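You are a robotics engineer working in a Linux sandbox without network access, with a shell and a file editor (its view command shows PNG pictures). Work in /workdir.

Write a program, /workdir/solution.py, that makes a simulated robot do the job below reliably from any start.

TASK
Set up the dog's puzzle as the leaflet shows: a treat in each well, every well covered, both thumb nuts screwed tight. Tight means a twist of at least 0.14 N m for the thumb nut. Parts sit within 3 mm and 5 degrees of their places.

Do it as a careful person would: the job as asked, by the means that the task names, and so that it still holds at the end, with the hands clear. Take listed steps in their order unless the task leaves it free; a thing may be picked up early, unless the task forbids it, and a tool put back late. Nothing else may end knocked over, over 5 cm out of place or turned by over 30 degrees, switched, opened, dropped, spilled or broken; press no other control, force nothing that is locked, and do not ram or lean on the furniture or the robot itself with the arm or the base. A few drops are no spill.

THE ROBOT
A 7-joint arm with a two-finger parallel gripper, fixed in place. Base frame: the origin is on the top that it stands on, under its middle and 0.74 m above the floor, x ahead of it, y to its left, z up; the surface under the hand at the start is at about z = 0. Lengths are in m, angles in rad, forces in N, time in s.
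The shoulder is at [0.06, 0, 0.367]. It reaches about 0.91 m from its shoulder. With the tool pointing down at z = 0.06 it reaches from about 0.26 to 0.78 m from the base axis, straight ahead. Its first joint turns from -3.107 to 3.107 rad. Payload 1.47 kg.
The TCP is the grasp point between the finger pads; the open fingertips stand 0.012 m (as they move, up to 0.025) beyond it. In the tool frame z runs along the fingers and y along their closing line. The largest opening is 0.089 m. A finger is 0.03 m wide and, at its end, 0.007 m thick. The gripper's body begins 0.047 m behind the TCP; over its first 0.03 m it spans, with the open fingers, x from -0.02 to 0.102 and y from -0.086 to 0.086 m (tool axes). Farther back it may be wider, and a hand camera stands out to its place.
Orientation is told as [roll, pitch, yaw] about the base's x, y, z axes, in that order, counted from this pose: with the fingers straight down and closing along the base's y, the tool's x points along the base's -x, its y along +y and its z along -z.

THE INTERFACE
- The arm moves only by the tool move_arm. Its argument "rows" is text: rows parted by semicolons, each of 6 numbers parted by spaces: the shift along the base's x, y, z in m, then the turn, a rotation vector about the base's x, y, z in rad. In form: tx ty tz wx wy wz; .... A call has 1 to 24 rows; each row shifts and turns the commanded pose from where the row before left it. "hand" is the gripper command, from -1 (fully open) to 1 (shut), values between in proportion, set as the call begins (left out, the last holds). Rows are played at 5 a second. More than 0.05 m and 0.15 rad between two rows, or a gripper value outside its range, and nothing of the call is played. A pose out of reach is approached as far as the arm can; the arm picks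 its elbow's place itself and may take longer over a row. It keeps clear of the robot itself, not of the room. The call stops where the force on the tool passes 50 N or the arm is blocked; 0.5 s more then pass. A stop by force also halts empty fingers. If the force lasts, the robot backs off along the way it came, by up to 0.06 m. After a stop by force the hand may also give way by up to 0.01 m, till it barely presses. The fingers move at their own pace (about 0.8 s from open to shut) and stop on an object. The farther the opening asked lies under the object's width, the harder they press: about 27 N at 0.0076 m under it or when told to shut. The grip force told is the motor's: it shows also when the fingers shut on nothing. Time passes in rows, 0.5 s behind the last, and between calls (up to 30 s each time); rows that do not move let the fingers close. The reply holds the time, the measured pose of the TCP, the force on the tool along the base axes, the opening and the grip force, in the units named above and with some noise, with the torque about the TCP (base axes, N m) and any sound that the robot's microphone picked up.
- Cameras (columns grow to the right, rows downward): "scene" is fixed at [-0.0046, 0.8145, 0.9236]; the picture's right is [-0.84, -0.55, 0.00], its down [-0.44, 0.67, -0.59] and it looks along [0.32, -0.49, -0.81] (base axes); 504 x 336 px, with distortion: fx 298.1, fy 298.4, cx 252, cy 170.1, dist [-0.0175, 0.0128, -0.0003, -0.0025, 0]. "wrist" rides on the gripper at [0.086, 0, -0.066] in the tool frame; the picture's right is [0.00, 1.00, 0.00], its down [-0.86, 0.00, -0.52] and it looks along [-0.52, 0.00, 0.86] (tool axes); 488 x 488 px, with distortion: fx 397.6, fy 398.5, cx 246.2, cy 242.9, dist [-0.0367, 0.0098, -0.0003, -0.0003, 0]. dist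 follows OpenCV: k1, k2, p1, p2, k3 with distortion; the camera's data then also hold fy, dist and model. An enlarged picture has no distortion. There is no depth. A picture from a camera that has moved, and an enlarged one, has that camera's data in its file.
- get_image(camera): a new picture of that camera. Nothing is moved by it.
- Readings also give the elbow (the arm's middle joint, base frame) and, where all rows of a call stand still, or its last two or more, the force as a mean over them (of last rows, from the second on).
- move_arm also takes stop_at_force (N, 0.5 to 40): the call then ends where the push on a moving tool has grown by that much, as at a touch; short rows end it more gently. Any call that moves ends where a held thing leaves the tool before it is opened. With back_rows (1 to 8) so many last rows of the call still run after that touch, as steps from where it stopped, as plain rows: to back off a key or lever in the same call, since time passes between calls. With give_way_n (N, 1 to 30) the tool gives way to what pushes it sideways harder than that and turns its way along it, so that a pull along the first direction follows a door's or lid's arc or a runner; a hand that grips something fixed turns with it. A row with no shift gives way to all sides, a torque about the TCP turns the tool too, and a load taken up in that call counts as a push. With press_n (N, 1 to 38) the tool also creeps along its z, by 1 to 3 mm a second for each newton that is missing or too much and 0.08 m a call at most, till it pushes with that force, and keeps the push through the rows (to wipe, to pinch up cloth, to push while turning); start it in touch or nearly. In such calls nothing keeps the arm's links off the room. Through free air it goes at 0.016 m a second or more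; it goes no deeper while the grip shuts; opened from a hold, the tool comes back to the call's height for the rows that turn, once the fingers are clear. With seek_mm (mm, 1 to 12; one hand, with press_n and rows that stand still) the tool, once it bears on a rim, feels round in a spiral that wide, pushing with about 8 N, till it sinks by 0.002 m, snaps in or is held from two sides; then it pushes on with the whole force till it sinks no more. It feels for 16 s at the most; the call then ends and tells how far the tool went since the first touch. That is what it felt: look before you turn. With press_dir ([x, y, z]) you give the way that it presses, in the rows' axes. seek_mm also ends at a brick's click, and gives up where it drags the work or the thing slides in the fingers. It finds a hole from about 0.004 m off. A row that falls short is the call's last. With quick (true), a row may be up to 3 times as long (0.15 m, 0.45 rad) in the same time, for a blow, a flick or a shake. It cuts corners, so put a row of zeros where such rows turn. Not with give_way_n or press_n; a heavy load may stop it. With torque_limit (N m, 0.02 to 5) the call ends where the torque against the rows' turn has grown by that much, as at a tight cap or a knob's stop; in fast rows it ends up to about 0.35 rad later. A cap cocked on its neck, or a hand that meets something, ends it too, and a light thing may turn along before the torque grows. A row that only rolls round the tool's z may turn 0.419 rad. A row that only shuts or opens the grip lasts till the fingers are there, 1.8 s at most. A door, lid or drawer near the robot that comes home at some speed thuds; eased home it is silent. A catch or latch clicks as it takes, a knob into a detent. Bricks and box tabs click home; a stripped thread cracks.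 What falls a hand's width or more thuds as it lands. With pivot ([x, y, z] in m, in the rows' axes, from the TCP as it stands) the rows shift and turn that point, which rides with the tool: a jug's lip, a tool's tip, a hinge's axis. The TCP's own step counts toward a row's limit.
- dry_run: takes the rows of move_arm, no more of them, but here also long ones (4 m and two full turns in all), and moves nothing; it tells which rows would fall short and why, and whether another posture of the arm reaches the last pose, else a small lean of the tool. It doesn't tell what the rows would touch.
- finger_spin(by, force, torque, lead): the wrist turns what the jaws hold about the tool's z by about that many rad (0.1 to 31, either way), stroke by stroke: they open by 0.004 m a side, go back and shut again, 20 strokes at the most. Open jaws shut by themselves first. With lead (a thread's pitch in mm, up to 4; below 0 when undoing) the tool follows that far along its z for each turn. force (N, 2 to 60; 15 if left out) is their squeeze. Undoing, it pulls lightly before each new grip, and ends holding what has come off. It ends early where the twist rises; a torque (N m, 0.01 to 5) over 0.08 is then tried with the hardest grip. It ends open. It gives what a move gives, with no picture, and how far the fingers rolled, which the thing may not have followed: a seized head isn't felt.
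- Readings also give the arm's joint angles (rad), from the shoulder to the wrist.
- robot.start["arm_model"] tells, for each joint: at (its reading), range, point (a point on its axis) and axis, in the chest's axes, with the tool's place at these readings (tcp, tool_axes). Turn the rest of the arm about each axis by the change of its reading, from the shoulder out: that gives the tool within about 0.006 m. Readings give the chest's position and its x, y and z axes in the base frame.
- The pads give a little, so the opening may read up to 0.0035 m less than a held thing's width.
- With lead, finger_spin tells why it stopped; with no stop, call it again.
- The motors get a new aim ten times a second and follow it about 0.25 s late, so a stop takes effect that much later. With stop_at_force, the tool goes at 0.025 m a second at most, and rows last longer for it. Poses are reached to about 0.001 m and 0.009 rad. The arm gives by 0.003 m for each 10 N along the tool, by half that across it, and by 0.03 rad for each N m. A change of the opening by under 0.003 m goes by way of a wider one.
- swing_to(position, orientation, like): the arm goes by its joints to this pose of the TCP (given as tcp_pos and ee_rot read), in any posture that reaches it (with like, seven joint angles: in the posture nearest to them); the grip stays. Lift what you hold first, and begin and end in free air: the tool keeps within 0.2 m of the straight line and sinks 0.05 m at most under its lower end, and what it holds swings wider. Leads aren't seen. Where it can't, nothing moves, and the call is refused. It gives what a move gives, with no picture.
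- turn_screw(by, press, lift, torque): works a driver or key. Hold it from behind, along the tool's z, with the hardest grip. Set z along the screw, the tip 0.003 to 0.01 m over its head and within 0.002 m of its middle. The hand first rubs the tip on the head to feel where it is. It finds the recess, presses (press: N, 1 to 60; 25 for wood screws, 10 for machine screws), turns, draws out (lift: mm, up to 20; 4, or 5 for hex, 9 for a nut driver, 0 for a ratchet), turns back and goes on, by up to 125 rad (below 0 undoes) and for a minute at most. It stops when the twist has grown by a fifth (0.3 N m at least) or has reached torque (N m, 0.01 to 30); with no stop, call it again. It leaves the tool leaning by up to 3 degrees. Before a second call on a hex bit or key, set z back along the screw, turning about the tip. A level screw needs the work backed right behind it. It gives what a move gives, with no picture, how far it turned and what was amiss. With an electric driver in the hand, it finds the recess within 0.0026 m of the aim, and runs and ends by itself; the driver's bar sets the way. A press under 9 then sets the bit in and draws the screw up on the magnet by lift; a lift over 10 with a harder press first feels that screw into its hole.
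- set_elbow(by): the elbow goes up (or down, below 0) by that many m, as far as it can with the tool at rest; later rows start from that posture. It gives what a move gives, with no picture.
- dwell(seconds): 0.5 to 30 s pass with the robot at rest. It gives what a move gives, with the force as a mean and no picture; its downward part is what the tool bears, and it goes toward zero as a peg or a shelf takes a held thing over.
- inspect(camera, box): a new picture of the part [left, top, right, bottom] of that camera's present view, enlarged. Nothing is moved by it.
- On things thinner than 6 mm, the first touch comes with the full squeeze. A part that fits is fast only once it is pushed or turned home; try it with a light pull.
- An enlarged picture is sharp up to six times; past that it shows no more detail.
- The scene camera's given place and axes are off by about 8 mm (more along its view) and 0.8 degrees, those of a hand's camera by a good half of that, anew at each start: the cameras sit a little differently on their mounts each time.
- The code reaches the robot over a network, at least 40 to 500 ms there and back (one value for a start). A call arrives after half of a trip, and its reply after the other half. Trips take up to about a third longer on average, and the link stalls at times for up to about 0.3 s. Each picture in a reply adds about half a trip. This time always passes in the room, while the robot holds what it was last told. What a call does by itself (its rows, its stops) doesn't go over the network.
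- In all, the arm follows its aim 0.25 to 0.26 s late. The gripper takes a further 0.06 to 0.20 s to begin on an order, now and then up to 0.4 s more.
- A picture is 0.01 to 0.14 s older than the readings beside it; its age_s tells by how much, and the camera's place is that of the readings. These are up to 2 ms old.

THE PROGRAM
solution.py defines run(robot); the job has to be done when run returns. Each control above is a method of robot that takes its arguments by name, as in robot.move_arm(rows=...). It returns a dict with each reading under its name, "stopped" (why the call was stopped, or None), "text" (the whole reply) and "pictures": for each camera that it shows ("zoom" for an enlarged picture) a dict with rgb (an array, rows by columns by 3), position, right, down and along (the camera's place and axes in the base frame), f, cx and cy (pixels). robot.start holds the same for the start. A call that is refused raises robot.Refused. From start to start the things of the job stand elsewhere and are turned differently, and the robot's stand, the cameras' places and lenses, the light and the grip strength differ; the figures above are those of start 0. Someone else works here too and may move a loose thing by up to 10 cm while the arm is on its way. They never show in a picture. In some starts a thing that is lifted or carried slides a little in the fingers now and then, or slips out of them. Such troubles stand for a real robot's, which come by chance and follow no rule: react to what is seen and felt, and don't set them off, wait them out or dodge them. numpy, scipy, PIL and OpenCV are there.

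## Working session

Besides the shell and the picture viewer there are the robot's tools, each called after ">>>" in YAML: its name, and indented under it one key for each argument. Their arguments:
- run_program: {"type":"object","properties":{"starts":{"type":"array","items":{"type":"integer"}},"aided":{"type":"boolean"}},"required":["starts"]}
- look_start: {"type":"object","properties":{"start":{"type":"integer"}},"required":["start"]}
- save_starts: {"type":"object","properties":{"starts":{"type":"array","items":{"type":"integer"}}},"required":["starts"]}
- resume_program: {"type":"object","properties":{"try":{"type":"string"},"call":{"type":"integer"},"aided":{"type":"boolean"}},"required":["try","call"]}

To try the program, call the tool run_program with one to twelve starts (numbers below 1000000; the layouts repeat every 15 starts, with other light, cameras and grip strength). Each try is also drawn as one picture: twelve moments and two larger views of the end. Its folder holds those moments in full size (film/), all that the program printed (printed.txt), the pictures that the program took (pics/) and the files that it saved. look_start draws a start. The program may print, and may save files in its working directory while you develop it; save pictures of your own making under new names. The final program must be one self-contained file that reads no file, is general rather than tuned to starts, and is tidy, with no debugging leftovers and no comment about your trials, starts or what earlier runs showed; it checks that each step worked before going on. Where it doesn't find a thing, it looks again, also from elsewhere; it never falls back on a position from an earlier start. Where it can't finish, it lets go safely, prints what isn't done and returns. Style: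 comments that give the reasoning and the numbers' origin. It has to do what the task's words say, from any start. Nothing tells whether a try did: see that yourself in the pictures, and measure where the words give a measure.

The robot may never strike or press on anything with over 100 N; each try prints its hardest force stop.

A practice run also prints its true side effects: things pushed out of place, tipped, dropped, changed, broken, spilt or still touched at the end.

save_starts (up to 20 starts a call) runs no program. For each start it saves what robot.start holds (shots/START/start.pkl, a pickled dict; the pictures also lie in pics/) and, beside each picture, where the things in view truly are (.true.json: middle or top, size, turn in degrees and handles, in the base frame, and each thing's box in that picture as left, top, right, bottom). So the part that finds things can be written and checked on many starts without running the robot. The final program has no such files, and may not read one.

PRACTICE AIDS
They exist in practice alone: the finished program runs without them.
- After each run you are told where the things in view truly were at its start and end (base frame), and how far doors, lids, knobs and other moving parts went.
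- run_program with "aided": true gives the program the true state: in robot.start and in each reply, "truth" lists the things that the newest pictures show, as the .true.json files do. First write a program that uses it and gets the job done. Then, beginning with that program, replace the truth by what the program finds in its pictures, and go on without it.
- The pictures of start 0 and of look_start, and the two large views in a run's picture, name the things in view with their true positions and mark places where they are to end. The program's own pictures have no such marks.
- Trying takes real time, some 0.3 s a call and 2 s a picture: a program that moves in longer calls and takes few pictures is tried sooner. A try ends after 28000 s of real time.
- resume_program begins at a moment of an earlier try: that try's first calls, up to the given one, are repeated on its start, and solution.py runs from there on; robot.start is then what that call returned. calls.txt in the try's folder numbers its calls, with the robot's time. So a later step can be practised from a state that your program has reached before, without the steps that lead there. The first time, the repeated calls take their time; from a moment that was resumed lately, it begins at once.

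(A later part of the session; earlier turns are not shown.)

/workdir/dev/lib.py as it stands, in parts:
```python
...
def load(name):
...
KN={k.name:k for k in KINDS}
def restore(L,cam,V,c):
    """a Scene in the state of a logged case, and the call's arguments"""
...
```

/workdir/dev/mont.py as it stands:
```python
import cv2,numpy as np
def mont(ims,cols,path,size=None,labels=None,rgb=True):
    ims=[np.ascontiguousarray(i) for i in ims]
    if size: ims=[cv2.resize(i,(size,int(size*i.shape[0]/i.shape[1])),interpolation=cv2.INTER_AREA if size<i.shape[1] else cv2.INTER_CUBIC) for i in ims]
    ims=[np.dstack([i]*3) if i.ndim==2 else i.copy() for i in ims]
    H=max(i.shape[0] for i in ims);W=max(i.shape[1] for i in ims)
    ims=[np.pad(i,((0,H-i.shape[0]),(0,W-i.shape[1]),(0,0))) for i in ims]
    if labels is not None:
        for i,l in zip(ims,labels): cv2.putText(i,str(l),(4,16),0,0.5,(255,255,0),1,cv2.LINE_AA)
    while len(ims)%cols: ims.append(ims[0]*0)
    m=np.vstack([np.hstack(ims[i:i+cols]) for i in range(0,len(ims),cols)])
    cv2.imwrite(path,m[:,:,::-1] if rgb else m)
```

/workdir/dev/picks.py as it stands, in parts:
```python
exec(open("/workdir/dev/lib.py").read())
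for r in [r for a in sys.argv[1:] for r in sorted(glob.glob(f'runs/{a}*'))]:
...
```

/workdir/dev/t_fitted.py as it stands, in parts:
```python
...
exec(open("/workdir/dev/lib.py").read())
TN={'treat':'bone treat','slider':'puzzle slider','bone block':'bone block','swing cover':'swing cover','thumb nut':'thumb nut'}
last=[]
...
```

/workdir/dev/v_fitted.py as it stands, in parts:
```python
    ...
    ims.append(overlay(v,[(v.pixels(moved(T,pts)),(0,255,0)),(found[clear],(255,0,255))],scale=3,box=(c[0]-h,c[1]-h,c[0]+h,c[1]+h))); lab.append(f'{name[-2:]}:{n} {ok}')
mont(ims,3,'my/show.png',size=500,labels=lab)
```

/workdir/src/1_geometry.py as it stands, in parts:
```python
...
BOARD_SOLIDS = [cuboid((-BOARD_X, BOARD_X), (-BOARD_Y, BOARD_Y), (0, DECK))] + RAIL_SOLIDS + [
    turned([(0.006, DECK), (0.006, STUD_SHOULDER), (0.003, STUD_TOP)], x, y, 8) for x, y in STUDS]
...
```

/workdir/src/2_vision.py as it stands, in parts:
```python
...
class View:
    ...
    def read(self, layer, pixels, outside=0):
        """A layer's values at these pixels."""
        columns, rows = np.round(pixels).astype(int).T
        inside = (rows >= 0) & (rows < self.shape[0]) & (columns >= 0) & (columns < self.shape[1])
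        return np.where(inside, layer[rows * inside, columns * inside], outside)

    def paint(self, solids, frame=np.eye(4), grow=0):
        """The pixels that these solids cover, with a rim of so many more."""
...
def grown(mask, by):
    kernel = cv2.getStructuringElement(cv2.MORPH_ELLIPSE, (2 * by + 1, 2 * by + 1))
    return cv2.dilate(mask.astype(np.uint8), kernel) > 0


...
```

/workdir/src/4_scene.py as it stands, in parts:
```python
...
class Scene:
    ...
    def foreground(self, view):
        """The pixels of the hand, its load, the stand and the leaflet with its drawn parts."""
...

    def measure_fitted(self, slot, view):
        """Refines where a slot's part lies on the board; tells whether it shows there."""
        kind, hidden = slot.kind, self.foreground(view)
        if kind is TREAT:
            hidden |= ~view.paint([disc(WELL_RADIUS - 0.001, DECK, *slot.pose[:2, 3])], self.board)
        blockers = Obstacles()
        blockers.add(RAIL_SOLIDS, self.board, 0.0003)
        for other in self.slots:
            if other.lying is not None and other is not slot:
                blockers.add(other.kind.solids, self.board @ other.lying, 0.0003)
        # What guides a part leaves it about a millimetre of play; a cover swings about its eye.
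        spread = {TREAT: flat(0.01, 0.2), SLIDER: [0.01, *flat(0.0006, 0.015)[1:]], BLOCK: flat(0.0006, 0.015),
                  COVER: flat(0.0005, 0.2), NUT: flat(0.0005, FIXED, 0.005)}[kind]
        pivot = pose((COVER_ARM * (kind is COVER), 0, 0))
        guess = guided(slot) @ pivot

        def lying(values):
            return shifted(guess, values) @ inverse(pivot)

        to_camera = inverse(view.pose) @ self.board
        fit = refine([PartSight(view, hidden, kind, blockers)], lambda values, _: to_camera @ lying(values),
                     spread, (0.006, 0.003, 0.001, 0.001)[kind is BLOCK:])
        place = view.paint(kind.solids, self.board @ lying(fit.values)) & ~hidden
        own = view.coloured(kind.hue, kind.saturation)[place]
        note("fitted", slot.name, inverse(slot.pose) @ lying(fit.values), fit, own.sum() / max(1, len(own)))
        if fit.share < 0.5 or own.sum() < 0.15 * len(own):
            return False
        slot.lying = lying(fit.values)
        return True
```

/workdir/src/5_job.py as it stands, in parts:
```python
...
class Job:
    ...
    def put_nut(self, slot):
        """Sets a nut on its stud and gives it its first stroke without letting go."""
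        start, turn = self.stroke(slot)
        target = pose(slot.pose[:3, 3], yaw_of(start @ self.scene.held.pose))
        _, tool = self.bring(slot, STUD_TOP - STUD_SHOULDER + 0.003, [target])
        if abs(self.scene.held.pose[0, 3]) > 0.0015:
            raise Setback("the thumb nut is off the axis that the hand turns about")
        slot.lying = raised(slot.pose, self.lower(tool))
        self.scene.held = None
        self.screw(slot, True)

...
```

```bash
cd /workdir && cat > /tmp/t.py <<'EOF'
exec(open("/workdir/dev/lib.py").read())
import matplotlib; matplotlib.use('Agg'); import matplotlib.pyplot as plt
fig,ax=plt.subplots(3,4,figsize=(16,11)); rng=np.random.default_rng(0)
for a,r in zip(ax.ravel(),sorted(glob.glob('runs/024*'))):
    L,cam,V=load(r[5:]); P={k:[] for k in list(KN)+['wood']}
    for c in [c for c in L['cases'] if c['name']=='measure_fitted' and c['result']][::2]:
        sc,(slot,v)=restore(L,cam,V,c); fg=sc.foreground(v)
        allp=np.any([v.paint(s.kind.solids,sc.board@s.lying,6) for s in sc.slots if s.lying is not None],axis=0)
        wood=~grown(~v.paint(BOARD_SOLIDS[:1],sc.board),4)&~allp&~fg
        own=~grown(~v.paint(slot.kind.solids,sc.board@slot.lying),4)&~fg
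        for k,m in (('wood',wood),(slot.kind.name,own)):
            d=np.c_[v.hue[m],v.saturation[m],v.value[m]]
            if len(d): P[k].append(d[rng.integers(len(d),size=900 if k=='wood' else 500)])
    for k,col in (('wood','g'),('treat','k'),('swing cover','orange'),('thumb nut','r'),('bone block','y')):
        if P[k]:
            d=np.vstack(P[k]); d=d[d[:,2]>25]; a.scatter(d[:,0],d[:,1],s=1,c=col,alpha=0.3)
    a.set_xlim(-15,62); a.set_ylim(0.1,1); a.set_title(r[5:]); a.grid()
plt.tight_layout(); plt.savefig('my/show.png',dpi=90)
EOF
python3 /tmp/t.py
```

```text
Traceback (most recent call last):
  File "/tmp/t.py", line 2, in <module>
    import matplotlib; matplotlib.use('Agg'); import matplotlib.pyplot as plt
    ^^^^^^^^^^^^^^^^^
ModuleNotFoundError: No module named 'matplotlib'
```

View /workdir/my/show.png

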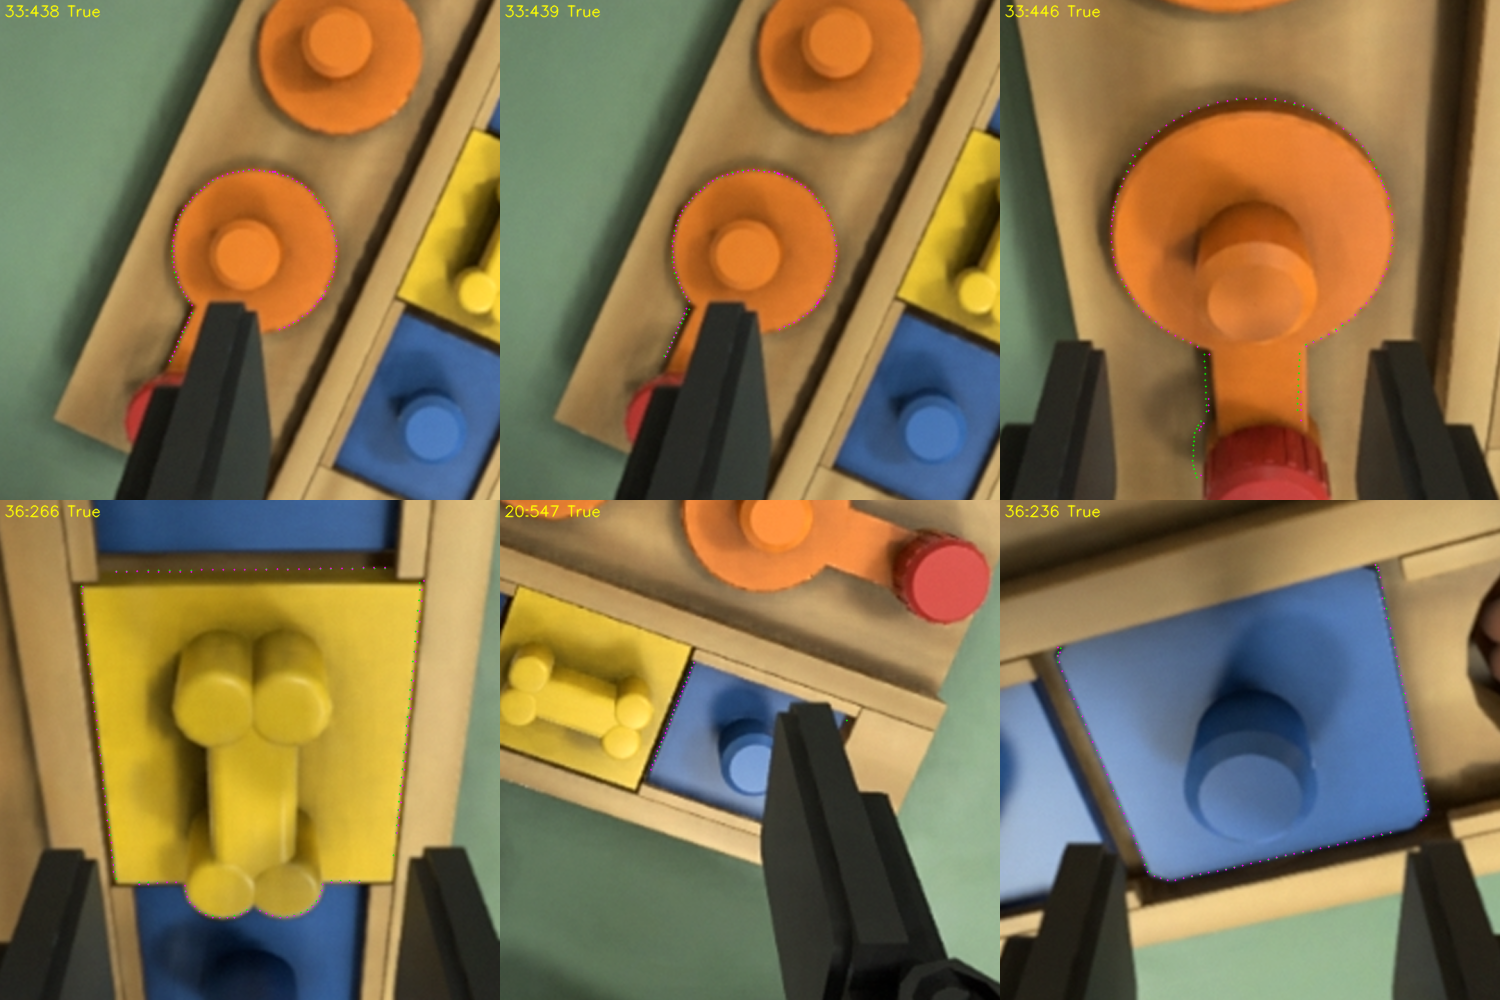

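```bash
cd /workdir && ls && wc -l src/*.py && cat mk.sh && cat src/1_geometry.py
```

```text
__pycache__
dev
mk.sh
my
pics
runs
shots
solution.py
src
start0
  302 src/1_geometry.py
  428 src/2_vision.py
  325 src/3_motion.py
  337 src/4_scene.py
  490 src/5_job.py
 1882 total
#!/bin/bash
cd /workdir
if [ "$1" = dev ]; then cat src/*.py $2 dev/hooks.py > solution.py; else cat src/*.py | grep -v '^ *note(' > solution.py; fi
python3 -m py_compile solution.py
"""Sets up the dog's puzzle in the order of its leaflet.

The leaflet's steps: a treat into each of the five wells; a slider in at the middle of the
channel and along to the left; the other one along to the right; the bone block between them;
a swing cover onto each stud; a thumb nut onto each stud, screwed tight.

Everything is found with the hand's camera, by fitting models of the parts to its pictures.
Lengths are in m, angles in rad and forces in N; a pose is a 4 x 4 matrix.
"""
import contextlib
import itertools
from dataclasses import dataclass

import cv2
import numpy as np
from scipy import ndimage
from scipy.spatial.transform import Rotation


class Setback(Exception):
    """A step did not work; it can be tried again."""


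class Stuck(Exception):
    """The job cannot be taken further."""


# ------------------------------------------------------------------------------------ poses

def pose(place=(0, 0, 0), yaw=0.0, lean=0.0, roll=0.0):
    result = np.eye(4)
    result[:3, :3] = Rotation.from_euler("xyz", [roll, lean, yaw]).as_matrix()
    result[:3, 3] = place
    return result


DOWN = np.diag([-1.0, 1.0, -1.0, 1.0])  # the tool's axes when ee_rot reads zero


def tool_pose(place, yaw, lean=0.0, roll=0.0):
    """The lean is about the fingers' closing line; above zero it raises the camera's side."""
    return pose(place, yaw, lean, roll) @ DOWN


def twist(six):
    """The pose made of a shift and a rotation vector."""
    result = pose(six[:3])
    result[:3, :3] = Rotation.from_rotvec(six[3:]).as_matrix()
    return result


def inverse(frame):
    return np.linalg.inv(frame)


def moved(frame, points):
    return np.asarray(points) @ frame[:3, :3].T + frame[:3, 3]


def raised(frame, height):
    return pose((0, 0, height)) @ frame


def backed(tool, distance):
    """The tool pose drawn back along its fingers."""
    return tool @ pose((0, 0, -distance))


def turn_between(first, second):
    return Rotation.from_matrix(second[:3, :3] @ first[:3, :3].T).as_rotvec()


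def apart(first, second):
    """The horizontal distance between two poses."""
    return np.linalg.norm(first[:2, 3] - second[:2, 3])


def yaw_of(frame):
    return np.arctan2(frame[1, 0], frame[0, 0])


def tilt_of(frame):
    return np.arccos(np.clip(frame[2, 2], -1, 1))


def wrap(angle, period=2 * np.pi):
    return (angle + period / 2) % period - period / 2


# ----------------------------------------------------------------------------------- shapes
# The sizes of the board, the parts and the leaflet were measured in enlarged pictures taken
# from several sides. A solid is the convex hull of its corners.

def disc(radius, z, x=0.0, y=0.0, corners=32):
    angles = np.linspace(0, 2 * np.pi, corners, endpoint=False)
    return np.c_[x + radius * np.cos(angles), y + radius * np.sin(angles), np.full(corners, z)]


def turned(profile, x=0.0, y=0.0, corners=32):
    """A round solid from its (radius, height) pairs."""
    return np.vstack([disc(radius, z, x, y, corners) for radius, z in profile])


def cuboid(xs, ys, zs):
    return np.array(list(itertools.product(xs, ys, zs)), float)


def knob(foot, top):
    return turned([(0.012, foot), (0.012, top - 0.004), (0.009, top)])


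def bone(half_length, half_width, radius, waist, foot, top):
    """A bar with two round lobes at either end."""
    profile = [(radius - 0.0006, foot), (radius, foot + 0.0006), (radius, top - 0.002), (radius - 0.002, top)]
    return [cuboid((-half_length, half_length), (-waist, waist), (foot + 0.001, top - 0.0015))] + [
        turned(profile, i * half_length, j * half_width, 16) for i in (-1, 1) for j in (-1, 1)]


@dataclass(eq=False)
class Kind:
    """A kind of part. Its frame lies in the middle of its foot, under the place to grip."""
    name: str
    base: list        # solids that the fingers stay above
    handle: list      # solids that the fingers take
    round: bool       # whether the handle can be taken from any side
    symmetry: float   # the turn after which it looks the same; 0 for any turn
    tip: float        # the fingertips' height over its foot when it is taken for fitting
    hue: tuple        # in degrees, once the picture is balanced on the table's green
    saturation: float  # the least

    def __post_init__(self):
        self.solids = self.base + self.handle
        self.corners = np.vstack(self.solids)
        self.height = self.corners[:, 2].max()
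        self.handle_foot = min(solid[:, 2].min() for solid in self.handle)

    def width(self, direction):
        """The handle's width along a direction given in the part's own frame."""
        return np.ptp(np.vstack(self.handle) @ direction)


# A treat is taken by its upper half, so that it hangs into the well before it is let go.
TREAT = Kind("treat", [], bone(0.0132, 0.0046, 0.0058, 0.0058, 0, 0.016),
             False, np.pi, 0.007, (11, 30), 0.36)
# On the slider and the block the fingertips stay over the channel's lips, 10.6 mm high.
SLIDER = Kind("slider", [np.vstack([cuboid((-0.0309, 0.0309), (-0.027, 0.027), (0, 0.005)),
                                    cuboid((-0.0271, 0.0271), (-0.0299, 0.0299), (0, 0.005))])],
              [knob(0.005, 0.027)], True, np.pi, 0.0125, (195, 240), 0.25)
BLOCK = Kind("bone block", [cuboid((-0.0334, 0.0334), (-0.030, 0.030), (0, 0.009))],
             bone(0.0187, 0.0058, 0.0072, 0.007, 0.009, 0.0307), False, np.pi, 0.014, (42, 58), 0.6)
COVER_ARM = 0.065  # from the cover's knob to its eye
COVER = Kind("swing cover", [turned([(0.030, 0), (0.030, 0.007)]),
                             turned([(0.015, 0), (0.015, 0.007)], COVER_ARM),
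                             cuboid((0.025, 0.058), (-0.011, 0.011), (0, 0.007))],
             [knob(0.007, 0.029)], True, 2 * np.pi, 0.011, (17, 33), 0.42)
NUT = Kind("thumb nut", [], [turned([(0.015, 0), (0.015, 0.013), (0.0125, 0.0162)])],
           True, 0, 0.003, (-15, 12), 0.36)
KINDS = (TREAT, SLIDER, BLOCK, COVER, NUT)


@dataclass(eq=False)
class Thing:
    kind: Kind
    pose: np.ndarray
    match: float = 1.0  # how well its model covered its patch of colour, 0 to 1
    tries: int = 0      # how often the hand has set out for it
    failed: tuple = ()  # the grips that the hand could not close on it


# The board's frame is on the table under its middle: x runs along the channel, to the right as
# the leaflet draws it, and y towards the studs.
BOARD_X, BOARD_Y = 0.130, 0.085
DECK = 0.0315        # the level of the wells' rims, on which all covers lie
RAIL = 0.0421        # the top of the channel's rails and lips
RAIL_BACK = -0.001   # where the rails' half of the board ends
CHANNEL_Y, CHANNEL_END, CHANNEL_HALF = -0.043, 0.100, 0.031
LIP_START, LIP_HALF = 0.034, 0.0257
WELL_RADIUS, WELL_FLOOR = 0.0243, 0.009
WELLS = [(-0.068, CHANNEL_Y), (0.0, CHANNEL_Y), (0.068, CHANNEL_Y), (-0.040, 0.042), (0.040, 0.042)]
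STUDS = [(-0.105, 0.042), (0.105, 0.042)]
STUD_SHOULDER, STUD_TOP = 0.041, 0.0498
PITCH = 0.00125  # the standard one for a stud 8 mm thick

RAIL_SOLIDS = [
    cuboid((-BOARD_X, BOARD_X), (-BOARD_Y, CHANNEL_Y - CHANNEL_HALF), (DECK, RAIL)),
    cuboid((-BOARD_X, BOARD_X), (CHANNEL_Y + CHANNEL_HALF, RAIL_BACK), (DECK, RAIL)),
    cuboid((-BOARD_X, -CHANNEL_END), (-BOARD_Y, RAIL_BACK), (DECK, RAIL)),
    cuboid((CHANNEL_END, BOARD_X), (-BOARD_Y, RAIL_BACK), (DECK, RAIL)),
] + [cuboid((i * LIP_START, i * CHANNEL_END), CHANNEL_Y + j * np.array([LIP_HALF, CHANNEL_HALF]), (DECK, RAIL))
     for i in (-1, 1) for j in (-1, 1)]
BOARD_SOLIDS = [cuboid((-BOARD_X, BOARD_X), (-BOARD_Y, BOARD_Y), (0, DECK))] + RAIL_SOLIDS + [
    turned([(0.006, DECK), (0.006, STUD_SHOULDER), (0.003, STUD_TOP)], x, y, 8) for x, y in STUDS]


def along_edges(segments, spacing):
    """Points along straight edges, with the edges' directions."""
    points, directions = [], []
    for start, end in np.asarray(segments, float):
        length = np.linalg.norm(end - start)
        count = int(np.ceil(length / spacing))
        points.append(start + np.outer((np.arange(count) + 0.5) / count, end - start))
        directions.append(np.tile((end - start) / length, (count, 1)))
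    return np.vstack(points), np.vstack(directions)


def board_edges():
    """The edges that show from above: the wells' rims, the outline and the channel."""
    segments = [((-BOARD_X, y, z), (BOARD_X, y, z))
                for y, z in ((BOARD_Y, DECK), (RAIL_BACK, RAIL), (-BOARD_Y, RAIL))]
    for x, y in WELLS:
        rim = disc(WELL_RADIUS, DECK, x, y, 48)
        segments += zip(rim, np.roll(rim, -1, axis=0))
    for side in (-1, 1):
        x, end = side * BOARD_X, side * CHANNEL_END
        segments += [((x, 0.012, DECK), (x, BOARD_Y, DECK)),
                     ((x, -BOARD_Y, RAIL), (x, RAIL_BACK, RAIL)),
                     ((end, CHANNEL_Y - LIP_HALF, RAIL), (end, CHANNEL_Y + LIP_HALF, RAIL))]
        segments += [((side * LIP_START, y, RAIL), (end, y, RAIL))
                     for y in (CHANNEL_Y - LIP_HALF, CHANNEL_Y + LIP_HALF)]
    return along_edges(segments, 0.004)


BOARD_EDGES = board_edges()

TRAY_FLOOR, TRAY_RIM = 0.004, 0.010

# The leaflet's frame is in the middle of its front edge on the table, with y to its back. Its
# sheet leans back by 30 degrees over a flat foot; LEAFLET_SHEET has y up the sheet.
LEAFLET_HALF, LEAFLET_LENGTH, LEAFLET_DEPTH = 0.210, 0.306, 0.193
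LEAFLET_SHEET = pose(roll=np.radians(60))
# In tiles, so that the sheet can be drawn into a picture even when it reaches behind the camera.
LEAFLET_TILES = [cuboid((x, x + LEAFLET_HALF / 2), (y, y + LEAFLET_LENGTH / 4), (-0.004, 0))
                 for x in LEAFLET_HALF * np.arange(-1, 1, 0.5)
                 for y in LEAFLET_LENGTH * np.arange(0, 1, 0.25)]
LEAFLET_BACKING = [
    cuboid((-LEAFLET_HALF, LEAFLET_HALF), (0, LEAFLET_DEPTH), (0, 0.006)),  # its foot
    cuboid((-1.5, 1.5), (LEAFLET_DEPTH + 0.01, 1.0), (0, 2.0)),  # the wall that it stands before
]


@dataclass(eq=False)
class Slot:
    """A place on the board, in its frame, where the leaflet wants a part."""
    name: str
    kind: Kind
    pose: np.ndarray
    lying: np.ndarray = None  # where its part was let go of, or last seen, on the board
    tight: bool = False       # whether a nut's twist has risen
    done: bool = False


def leaflet_steps():
    sides = (("left", -1), ("right", 1))
    names = ("front left", "front middle", "front right", "back left", "back right")
    return ([Slot(f"treat in the {name} well", TREAT, pose((x, y, WELL_FLOOR)))
             for name, (x, y) in zip(names, WELLS)]
            + [Slot(f"{name} slider", SLIDER, pose((*WELLS[1 + side], DECK))) for name, side in sides]
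            + [Slot("bone block", BLOCK, pose((*WELLS[1], DECK)))]
            + [Slot(f"{name} swing cover", COVER, pose((*well, DECK), np.pi * (side < 0)))
               for (name, side), well in zip(sides, WELLS[3:])]
            + [Slot(f"{name} thumb nut", NUT, pose((*stud, STUD_SHOULDER)))
               for (name, _), stud in zip(sides, STUDS)])


# ------------------------------------------------------------------------------ robot's shape
SHOULDER = np.array([0.06, 0.0, 0.367])
FULL_GAP = 0.0888
FINGER_HALF = 0.015
CAMERA_PLACE = np.array([0.086, 0.0, -0.066])  # in the tool's frame
CAMERA_AXIS = np.array([-0.5176, 0.0, 0.8557])
STRAIGHT_DOWN = 0.544  # the lean at which the camera looks straight down


def tip_reach(gap):
    """How far the fingertips stand beyond the TCP, as felt by touching the table."""
    return np.interp(gap, [0, 0.022, 0.034, 0.045, 0.067, FULL_GAP],
                     [0.0246, 0.0252, 0.0247, 0.0238, 0.0196, 0.0123])


def finger_solids(gap):
    """Both fingers in the tool's frame: the thin end, the thick part and the links."""
    tip, half = tip_reach(gap), gap / 2
    steps = ((0.007, tip - 0.017, tip), (0.016, -0.030, tip - 0.017),
             (0.026, -0.047, -0.030), (0.042, -0.090, -0.047))
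    return [cuboid((-FINGER_HALF, FINGER_HALF), (side * half, side * (half + thick)), (top, end))
            for side in (-1, 1) for thick, top, end in steps]


HAND_SOLIDS = [
    cuboid((-0.021, 0.021), (-0.052, 0.052), (-0.080, -0.047)),  # the body's front
    cuboid((-0.036, 0.036), (-0.052, 0.052), (-0.135, -0.080)),  # the body's back
    cuboid((-0.064, -0.036), (-0.020, 0.020), (-0.135, -0.078)),  # the box on its side
    cuboid((0.066, 0.104), (-0.014, 0.014), (-0.088, -0.047)),  # the camera
    cuboid((0.036, 0.075), (-0.006, 0.006), (-0.115, -0.075)),  # the camera's stalk
]
STAND_SOLIDS = [
    cuboid((-0.155, 0.130), (-0.130, 0.225), (0.070, 0.100)),  # the plate under the arm
    cuboid((-0.105, 0.105), (-0.105, 0.105), (0.0, 0.070)),  # its foot
    cuboid((0.020, 0.100), (-0.040, 0.040), (0.100, 0.430)),  # the core of the arm's column
    cuboid((-0.165, -0.075), (0.125, 0.215), (0.100, 1.5)),  # the mast
]
```

```bash
cd /workdir && cat src/2_vision.py
```

```text
# ----------------------------------------------------------------------------------- vision
TABLE_GREEN = np.array([0.82, 1.0, 0.80])  # the table's colour in neutral light
WOOD_HUE = (30, 44)


class Camera:
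    """What is learnt about the hand's camera during the job."""

    def __init__(self, start):
        self.mount = inverse(reading_pose(start)) @ camera_pose(start["pictures"]["wrist"])
        self.gains = np.ones(3)

    def balance(self, views):
        """Takes out the colour cast, by the table that fills much of these views."""
        pixels = np.vstack([view.rgb[::4, ::4].reshape(-1, 3) for view in views]).astype(float)
        red, green, blue = pixels.T
        table = pixels[(green > 0.545 * (red + blue)) & (green > 0.98 * red) & (green > 50)]
        if len(table):
            colour = np.median(table, axis=0)
            self.gains = TABLE_GREEN / colour * colour[1]
        for view in views:
            view.develop()


def reading_pose(reply):
    roll, pitch, yaw = reply["ee_rot"]
    return tool_pose(reply["tcp_pos"], yaw, pitch, roll)


def camera_pose(picture):
    result = pose(picture["position"])
    axes = np.array([picture["right"], picture["down"], picture["along"]]).T
    result[:3, :3] = Rotation.from_matrix(axes).as_matrix()
    return result


class View:
    """One picture of the hand's camera.

    It is placed by the tool's reading, in which the arm is also steered: the camera's place
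    as told with the picture differs from that by about a millimetre.
    """

    def __init__(self, picture, camera, tool, gap):
        self.camera, self.tool, self.gap = camera, tool, gap
        self.rgb = np.asarray(picture["rgb"])
        self.shape = self.rgb.shape[:2]
        self.focal = np.array([picture["f"], picture.get("fy", picture["f"])])
        # cx and cy count from the picture's corner, array indices from a pixel's middle.
        self.centre = np.array([picture["cx"], picture["cy"]]) - 0.5
        self.dist = np.array(picture.get("dist", np.zeros(5)), float)
        self.develop()

    def develop(self):
        smooth = cv2.GaussianBlur((self.rgb * self.camera.gains).astype(np.float32), (0, 0), 0.8)
        self.smooth = smooth
        hue, self.saturation, self.value = cv2.split(cv2.cvtColor(smooth, cv2.COLOR_RGB2HSV))
        self.hue = (hue + 90) % 360 - 90
        red, green, blue = cv2.split(smooth)
        self.table = (green > 0.545 * (red + blue) + 1) & (np.abs(red - blue) < 0.2 * green)
        # Shares of colour ignore shadows; the offsets keep the grain of dark pixels down.
        self.chroma = smooth / (smooth.sum(axis=2, keepdims=True) + 20)
        self.log = np.log(smooth + 10)

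    @property
    def pose(self):
        return self.tool @ self.camera.mount

    def pixels(self, points):
        """Where points given in the camera's frame show."""
        x, y = np.clip(points[:, :2] / np.maximum(points[:, 2:], 0.005), -3, 3).T
        k1, k2, p1, p2, k3 = self.dist
        r2 = np.minimum(x * x + y * y, 1.5)  # beyond the picture the lens model does not hold
        radial = 1 + r2 * (k1 + r2 * (k2 + r2 * k3))
        bent = np.c_[x * radial + 2 * p1 * x * y + p2 * (r2 + 2 * x * x),
                     y * radial + 2 * p2 * x * y + p1 * (r2 + 2 * y * y)]
        return bent * self.focal + self.centre

    def project(self, points):
        return self.pixels(moved(inverse(self.pose), points))

    def on_level(self, pixels, z):
        """The points at height z that these pixels show."""
        flat = (np.reshape(pixels, (-1, 1, 2)) - self.centre) / self.focal
        flat = cv2.undistortPoints(flat, np.eye(3), self.dist)[:, 0]
        rays = np.c_[flat, np.ones(len(flat))] @ self.pose[:3, :3].T
        eye = self.pose[:3, 3]
        return eye + rays * ((z - eye[2]) / np.minimum(rays[:, 2:], -0.05))

    def read(self, layer, pixels, outside=0):
        """A layer's values at these pixels."""
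        columns, rows = np.round(pixels).astype(int).T
        inside = (rows >= 0) & (rows < self.shape[0]) & (columns >= 0) & (columns < self.shape[1])
        return np.where(inside, layer[rows * inside, columns * inside], outside)

    def paint(self, solids, frame=np.eye(4), grow=0):
        """The pixels that these solids cover, with a rim of so many more."""
        mask = np.zeros(self.shape, np.uint8)
        to_camera = inverse(self.pose) @ frame
        for solid in solids:
            corners = moved(to_camera, solid)
            if corners[:, 2].max() > 0.02:
                hull = cv2.convexHull(np.round(self.pixels(corners) * 8).astype(np.int32))
                cv2.fillConvexPoly(mask, hull, 1, shift=3)
        return grown(mask, grow)

    def fingers(self, grow=5):
        return self.paint(finger_solids(self.gap), self.tool, grow)

    def coloured(self, hue, saturation):
        return ((self.hue > hue[0]) & (self.hue < hue[1]) & (self.saturation > saturation)
                & (self.value > 14))

    def table_top(self):
        """The table with whatever stands on it: the hull of its green."""
        green = cv2.erode(self.table.astype(np.uint8), np.ones((5, 5), np.uint8))
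        _, labels, stats, _ = cv2.connectedComponentsWithStats(green)
        areas = stats[1:, cv2.CC_STAT_AREA]
        mask = np.zeros(self.shape, np.uint8)
        if len(areas) and areas.max() > 500:
            large = np.isin(labels, 1 + np.flatnonzero(areas > 0.05 * areas.max()))
            cv2.fillConvexPoly(mask, cv2.convexHull(cv2.findNonZero(large.astype(np.uint8))), 1)
        return grown(mask, 4)


def grown(mask, by):
    kernel = cv2.getStructuringElement(cv2.MORPH_ELLIPSE, (2 * by + 1, 2 * by + 1))
    return cv2.dilate(mask.astype(np.uint8), kernel) > 0


def patches(mask, least):
    """The connected patches of a mask, the largest first, without thin fringes of colour."""
    opened = cv2.morphologyEx(mask.astype(np.uint8), cv2.MORPH_OPEN, np.ones((3, 3), np.uint8))
    _, labels, stats, _ = cv2.connectedComponentsWithStats(opened)
    areas = stats[1:, cv2.CC_STAT_AREA]
    return [labels == 1 + index for index in np.argsort(-areas) if areas[index] >= least]


def centroid(mask):
    moments = cv2.moments(mask.astype(np.uint8), binaryImage=True)
    return np.array([moments["m10"], moments["m01"]]) / max(moments["m00"], 1)


def outline(view, solids, to_camera):
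    """Points on the outline of joined solids, with directions that run round it clockwise."""
    seen = [view.pixels(moved(to_camera, solid)).astype(np.float32) for solid in solids]
    orders = [cv2.convexHull(pixels, returnPoints=False).ravel() for pixels in seen]
    points, directions = [], []
    for index, (solid, order) in enumerate(zip(solids, orders)):
        spots, ways = along_edges(list(zip(solid[order], solid[np.roll(order, -1)])), 0.002)
        pixels = view.pixels(moved(to_camera, spots))
        free = np.ones(len(spots), bool)
        for other in range(len(solids)):
            if other != index:
                hull = seen[other][orders[other]]
                free &= [cv2.pointPolygonTest(hull, tuple(pixel), True) < -1.5 for pixel in pixels]
        points.append(spots[free])
        directions.append(ways[free])
    return np.vstack(points), np.vstack(directions)


class Sight:
    """A model's edges as looked for in one view.

    Edges in the hidden pixels are left out, and so are those that lie behind the blockers.
    """

    def __init__(self, view, hidden, blockers=None):
        self.view, self.hidden, self.blockers = view, hidden, blockers

    def edges(self, to_camera):
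        return BOARD_EDGES

    def contrast(self, pixels):
        """How strong an edge is between each two samples across the model's edge."""
        return np.linalg.norm(self.steps(self.view.log, pixels), axis=-1)

    @staticmethod
    def samples(layer, pixels):
        pixels = pixels.astype(np.float32)
        return cv2.remap(layer, pixels[..., 0], pixels[..., 1], cv2.INTER_LINEAR,
                         borderMode=cv2.BORDER_REPLICATE)

    def steps(self, layer, pixels):
        values = self.samples(layer, pixels)
        return values[:, 8:] - values[:, :-8]

    def match(self, to_camera, reach):
        """Searches across the edges for their image, as far as reach (m) to either side.

        Gives the model's points, the pixels found for them, the normals there, and which
        of the points have a clear edge.
        """
        view = self.view
        points, directions = self.edges(to_camera)
        near = moved(to_camera, points)
        pixels = view.pixels(near)
        along = view.pixels(moved(to_camera, points + 1e-4 * directions)) - pixels
        along /= np.linalg.norm(along, axis=1, keepdims=True) + 1e-12
        normals = np.c_[along[:, 1], -along[:, 0]]
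        shown = (near[:, 2] > 0.03) & ~view.read(self.hidden, pixels, True).astype(bool)
        shown &= np.all((pixels > 3) & (pixels < np.array(view.shape[::-1]) - 4), axis=1)
        if self.blockers:
            shown &= ~self.blockers.hide(view.pose[:3, 3], moved(view.pose, near))
        points, pixels, normals = points[shown], pixels[shown], normals[shown]
        if not len(points):
            return points, pixels, normals, np.zeros(0, bool)
        span = max(2.5, reach * view.focal[0] / np.median(near[shown, 2]))
        offsets = np.arange(-span - 1, span + 1.01, 0.25)  # a step spans 8 samples, or 2 pixels
        strength = self.contrast(pixels[:, None] + offsets[:, None] * normals[:, None])
        offsets = offsets[4:-4]
        # Among edges of like strength the nearest is the likeliest.
        best = (strength * (1 - 0.4 * (offsets / span) ** 2)).argmax(axis=1)
        found = pixels + offsets[best, None] * normals
        clear = (strength[np.arange(len(best)), best] > 0.06) & (best > 0) & (best < len(offsets) - 1)
        return points, found, normals, clear & ~view.read(self.hidden, found, True).astype(bool)


class PartSight(Sight):
    """A part's outline, which is where its own colour ends."""

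    def __init__(self, view, hidden, kind, blockers=None):
        super().__init__(view, hidden, blockers)
        self.kind = kind
        self.colour = self.shades = None

    def edges(self, to_camera):
        view = self.view
        if self.colour is None:
            own = view.paint(self.kind.solids, view.pose @ to_camera) & ~self.hidden
            own &= view.coloured(self.kind.hue, self.kind.saturation)
            self.colour = np.median(view.chroma[own], axis=0) if own.any() else np.full(3, np.nan)
            # Its lit and its shaded sides differ, so the colour near each place is kept too.
            weights = own[..., None] + np.float32(0.001)
            sums = cv2.blur(np.dstack([np.where(own[..., None], view.chroma, self.colour) * weights, weights]), (15, 15))
            self.shades = (sums[..., :3] / sums[..., 3:]).astype(np.float32)
        return outline(view, self.kind.solids, to_camera)

    def contrast(self, pixels):
        chroma = self.samples(self.view.chroma, pixels)
        offsets = chroma - self.colour
        # Glare draws the part's colour towards white, so that way is also left out once.
        paler = 1 / 3 - self.colour
        glare = np.clip(offsets @ paler / (paler @ paler), 0, 1)[..., None] * paler
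        near = self.samples(self.shades, pixels.mean(axis=1, keepdims=True))
        unlike = np.linalg.norm([offsets, offsets - glare, chroma - near], axis=-1)
        # Colour tells which edge it is, but spreads from the brighter side; the step in
        # brightness tells more exactly where it is.
        ending = ndimage.maximum_filter1d((unlike[..., 8:] - unlike[..., :-8]).max(axis=0), 9, axis=1)
        step = np.linalg.norm(self.steps(self.view.smooth, pixels), axis=-1)
        return np.nan_to_num(4 * ending * (step / (ndimage.maximum_filter1d(step, 17, axis=1) + 0.5)))


@dataclass
class Fit:
    values: np.ndarray
    share: float    # of the edge points in view that lie on an edge in the picture
    misfit: float   # their mean distance from it, in pixels, each counted as 2 at the most


def refine(sights, to_camera, spread, reaches):
    """Fits values so that the edges of to_camera(values, view) fall on those in the views.

    The values start at zero and are held to it by their spread. Each round searches less far.
    """
    spread = np.asarray(spread, float)
    values, errors, total = np.zeros(len(spread)), np.zeros(0), 0
    for reach in reaches:
        matches = [sight.match(to_camera(values, sight.view), reach) for sight in sights]
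        total = sum(len(clear) for *_, clear in matches)

        def distances(trial):
            return np.concatenate([
                ((sight.view.pixels(moved(to_camera(trial, sight.view), points[clear]))
                  - found[clear]) * normals[clear]).sum(axis=1)
                for sight, (points, found, normals, clear) in zip(sights, matches)])

        scale = max(0.6, 500 * reach)  # pixels; matches further off than this count little
        for _ in range(4):
            errors = distances(values)
            slopes = np.array([(distances(values + 1e-5 * unit) - errors) / 1e-5
                               for unit in np.eye(len(values))])
            # Neighbouring points err alike, so each counts as if it were off by 2 pixels.
            weights = 1 / (1 + (errors / scale) ** 2) / 2.0 ** 2
            values = values - np.linalg.solve(
                (slopes * weights) @ slopes.T + np.diag(spread ** -2),
                (slopes * weights) @ errors + values / spread ** 2)
        errors = np.abs(distances(values))
    total = max(total, 12)  # a handful of points proves nothing
    return Fit(values, (errors < 1.3).sum() / total,
               (np.minimum(errors, 2).sum() + 2 * (total - len(errors))) / total)


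def shifted(frame, values):
    """A frame after a shift along the base's axes and a turn about its own origin."""
    result = twist(np.r_[0, 0, 0, values[3:6]]) @ frame
    result[:3, 3] = frame[:3, 3] + values[:3]
    return result


def fit_pose(sights, guess, spread, reaches):
    """Refines a pose in the base frame; spread holds for its shift and its turn."""
    fit = refine(sights, lambda values, view: inverse(view.pose) @ shifted(guess, values),
                 spread, reaches)
    return shifted(guess, fit.values), fit


FIXED = 1e-5  # the spread of a value that is known


def flat(shift, turn, height=FIXED):
    """The spread of a thing that lies level."""
    return [shift, shift, height, FIXED, FIXED, turn]


def rough_pose(view, patch, kind, z, hidden):
    """The level pose at height z in which a part best covers a patch."""
    middle = centroid(patch)
    height = z + kind.height / 3
    start = view.on_level(middle, height)[0]
    best = Thing(kind, pose(start), 0.0)
    for yaw in np.arange(0, kind.symmetry, np.pi / 18) if kind.symmetry else [0.0]:
        frame = pose((*start[:2], z), yaw)
        for _ in range(2):
            drawn = view.paint(kind.solids, frame) & ~hidden
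            if drawn.any():
                frame[:2, 3] += (start - view.on_level(centroid(drawn), height)[0])[:2]
        drawn = view.paint(kind.solids, frame) & ~hidden
        match = (drawn & patch).sum() / (drawn | patch).sum()
        if match > best.match:
            best = Thing(kind, frame, match)
    return best


def spot_parts(view, hidden):
    """The parts that lie on the table in this view, roughly placed."""
    hidden = hidden | view.fingers()
    allowed = view.table_top() & ~hidden
    things = []
    for kind in KINDS:
        for patch in patches(view.coloured(kind.hue, kind.saturation) & allowed, 25):
            place = view.on_level(centroid(patch), 0.01)[0]
            size = view.paint(kind.solids, pose((*place[:2], 0))).sum()
            # Treats and covers share their hue, but a cover is either stronger in colour or aglare.
            strong = np.median(view.saturation[patch]) > 0.72
            light = np.median(view.value[patch]) / table_value(view)
            likely = {TREAT: not strong and light < 1.35, COVER: strong or light > 1}.get(kind, True)
            if likely and 0.3 * size < patch.sum() < 1.8 * size:
                thing = rough_pose(view, patch, kind, 0.0, hidden)
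                thing.match *= min(1.0, patch.sum() / (0.7 * size))  # less if partly hidden
                things.append(thing)
    return [thing for thing in things if thing.match > 0.3]


def board_patch(view, hidden):
    """The largest patch of wood on the table, or None."""
    wood = view.coloured(WOOD_HUE, 0.36) & view.table_top() & ~hidden
    found = patches(wood, 1500)
    return found[0] if found else None


def find_leaflet(views):
    """The leaflet's pose: where a sheet of paper stands behind a strip of bare table."""
    across = np.linspace(-0.195, 0.195, 9)
    up = np.linspace(0.015, 0.29, 6)
    sheet = moved(LEAFLET_SHEET, [(x, y, 0) for x in across for y in up])
    beside = moved(LEAFLET_SHEET, [(side * 0.232, y, 0) for side in (-1, 1) for y in up])
    before = np.array([(x, -0.018, 0) for x in np.linspace(-0.22, 0.22, 13)])
    layers = []
    for view in views:
        paper = (view.saturation < 0.17) & ~view.table & (view.value > 0.85 * table_value(view))
        # Closing the mask fills the drawings in.
        paper = cv2.morphologyEx(paper.astype(np.uint8), cv2.MORPH_CLOSE, np.ones((9, 9), np.uint8))
        seen = ~view.fingers()
        layers.append([cv2.GaussianBlur(((2.0 * mask - 1) * seen).astype(np.float32), (0, 0), 3)
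                       for mask in (paper, view.table)])

    def scores(trials):
        x, y, yaw = (column[:, None] for column in trials.T)
        total = np.zeros(len(trials))
        for points, layer, sign in ((sheet, 0, 1), (beside, 0, -1), (before, 1, 1.5)):
            placed = np.stack([x + np.cos(yaw) * points[:, 0] - np.sin(yaw) * points[:, 1],
                               y + np.sin(yaw) * points[:, 0] + np.cos(yaw) * points[:, 1],
                               0 * x + points[:, 2]], axis=-1).reshape(-1, 3)
            for view, both in zip(views, layers):
                votes = view.read(both[layer], view.project(placed))
                total += sign * votes.reshape(len(trials), -1).sum(axis=1)
        return total

    # It stands within the arm's reach and faces the robot, give or take 50 degrees.
    trials = np.array([(*around_shoulder(bearing, radius, 0)[:2], bearing - np.pi / 2 + facing)
                       for radius in np.arange(0.3, 0.85, 0.03)
                       for bearing in np.arange(-1.9, 1.9, 0.045 / radius)
                       for facing in np.arange(-0.9, 0.91, 0.15)])
    trials = trials[np.argsort(-scores(trials))[:25]]
    for step in (0.016, 0.008, 0.004, 0.002):
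        moves = cuboid(*[(-1, 0, 1)] * 3) * (step, step, 4 * step)
        trials = (trials[:, None] + moves).reshape(-1, 3)
        votes = scores(trials)
        trials = trials[np.argsort(-votes)[:25]]
    x, y, yaw = trials[0]
    return pose((x, y, 0), yaw), votes.max() / len(sheet)


def table_value(view):
    return np.median(view.value[view.table]) if view.table.any() else np.inf


def around_shoulder(bearing, radius, z):
    return np.array([SHOULDER[0] + radius * np.cos(bearing), radius * np.sin(bearing), z])


def bearing_of(place):
    return np.arctan2(place[1], place[0] - SHOULDER[0])


def radius_of(place):
    return np.hypot(place[0] - SHOULDER[0], place[1])



def board_guesses(view, patch):
    """The two poses, half a turn apart, of the rectangle round a patch of wood."""
    corners = view.on_level(cv2.findNonZero(patch.astype(np.uint8))[:, 0], DECK)[:, :2]
    middle, (length, width), degrees = cv2.minAreaRect(corners.astype(np.float32))
    yaw = np.radians(degrees + 90 * (width > length))
    return [pose((*middle, 0), yaw + turn) for turn in (0, np.pi)]
```

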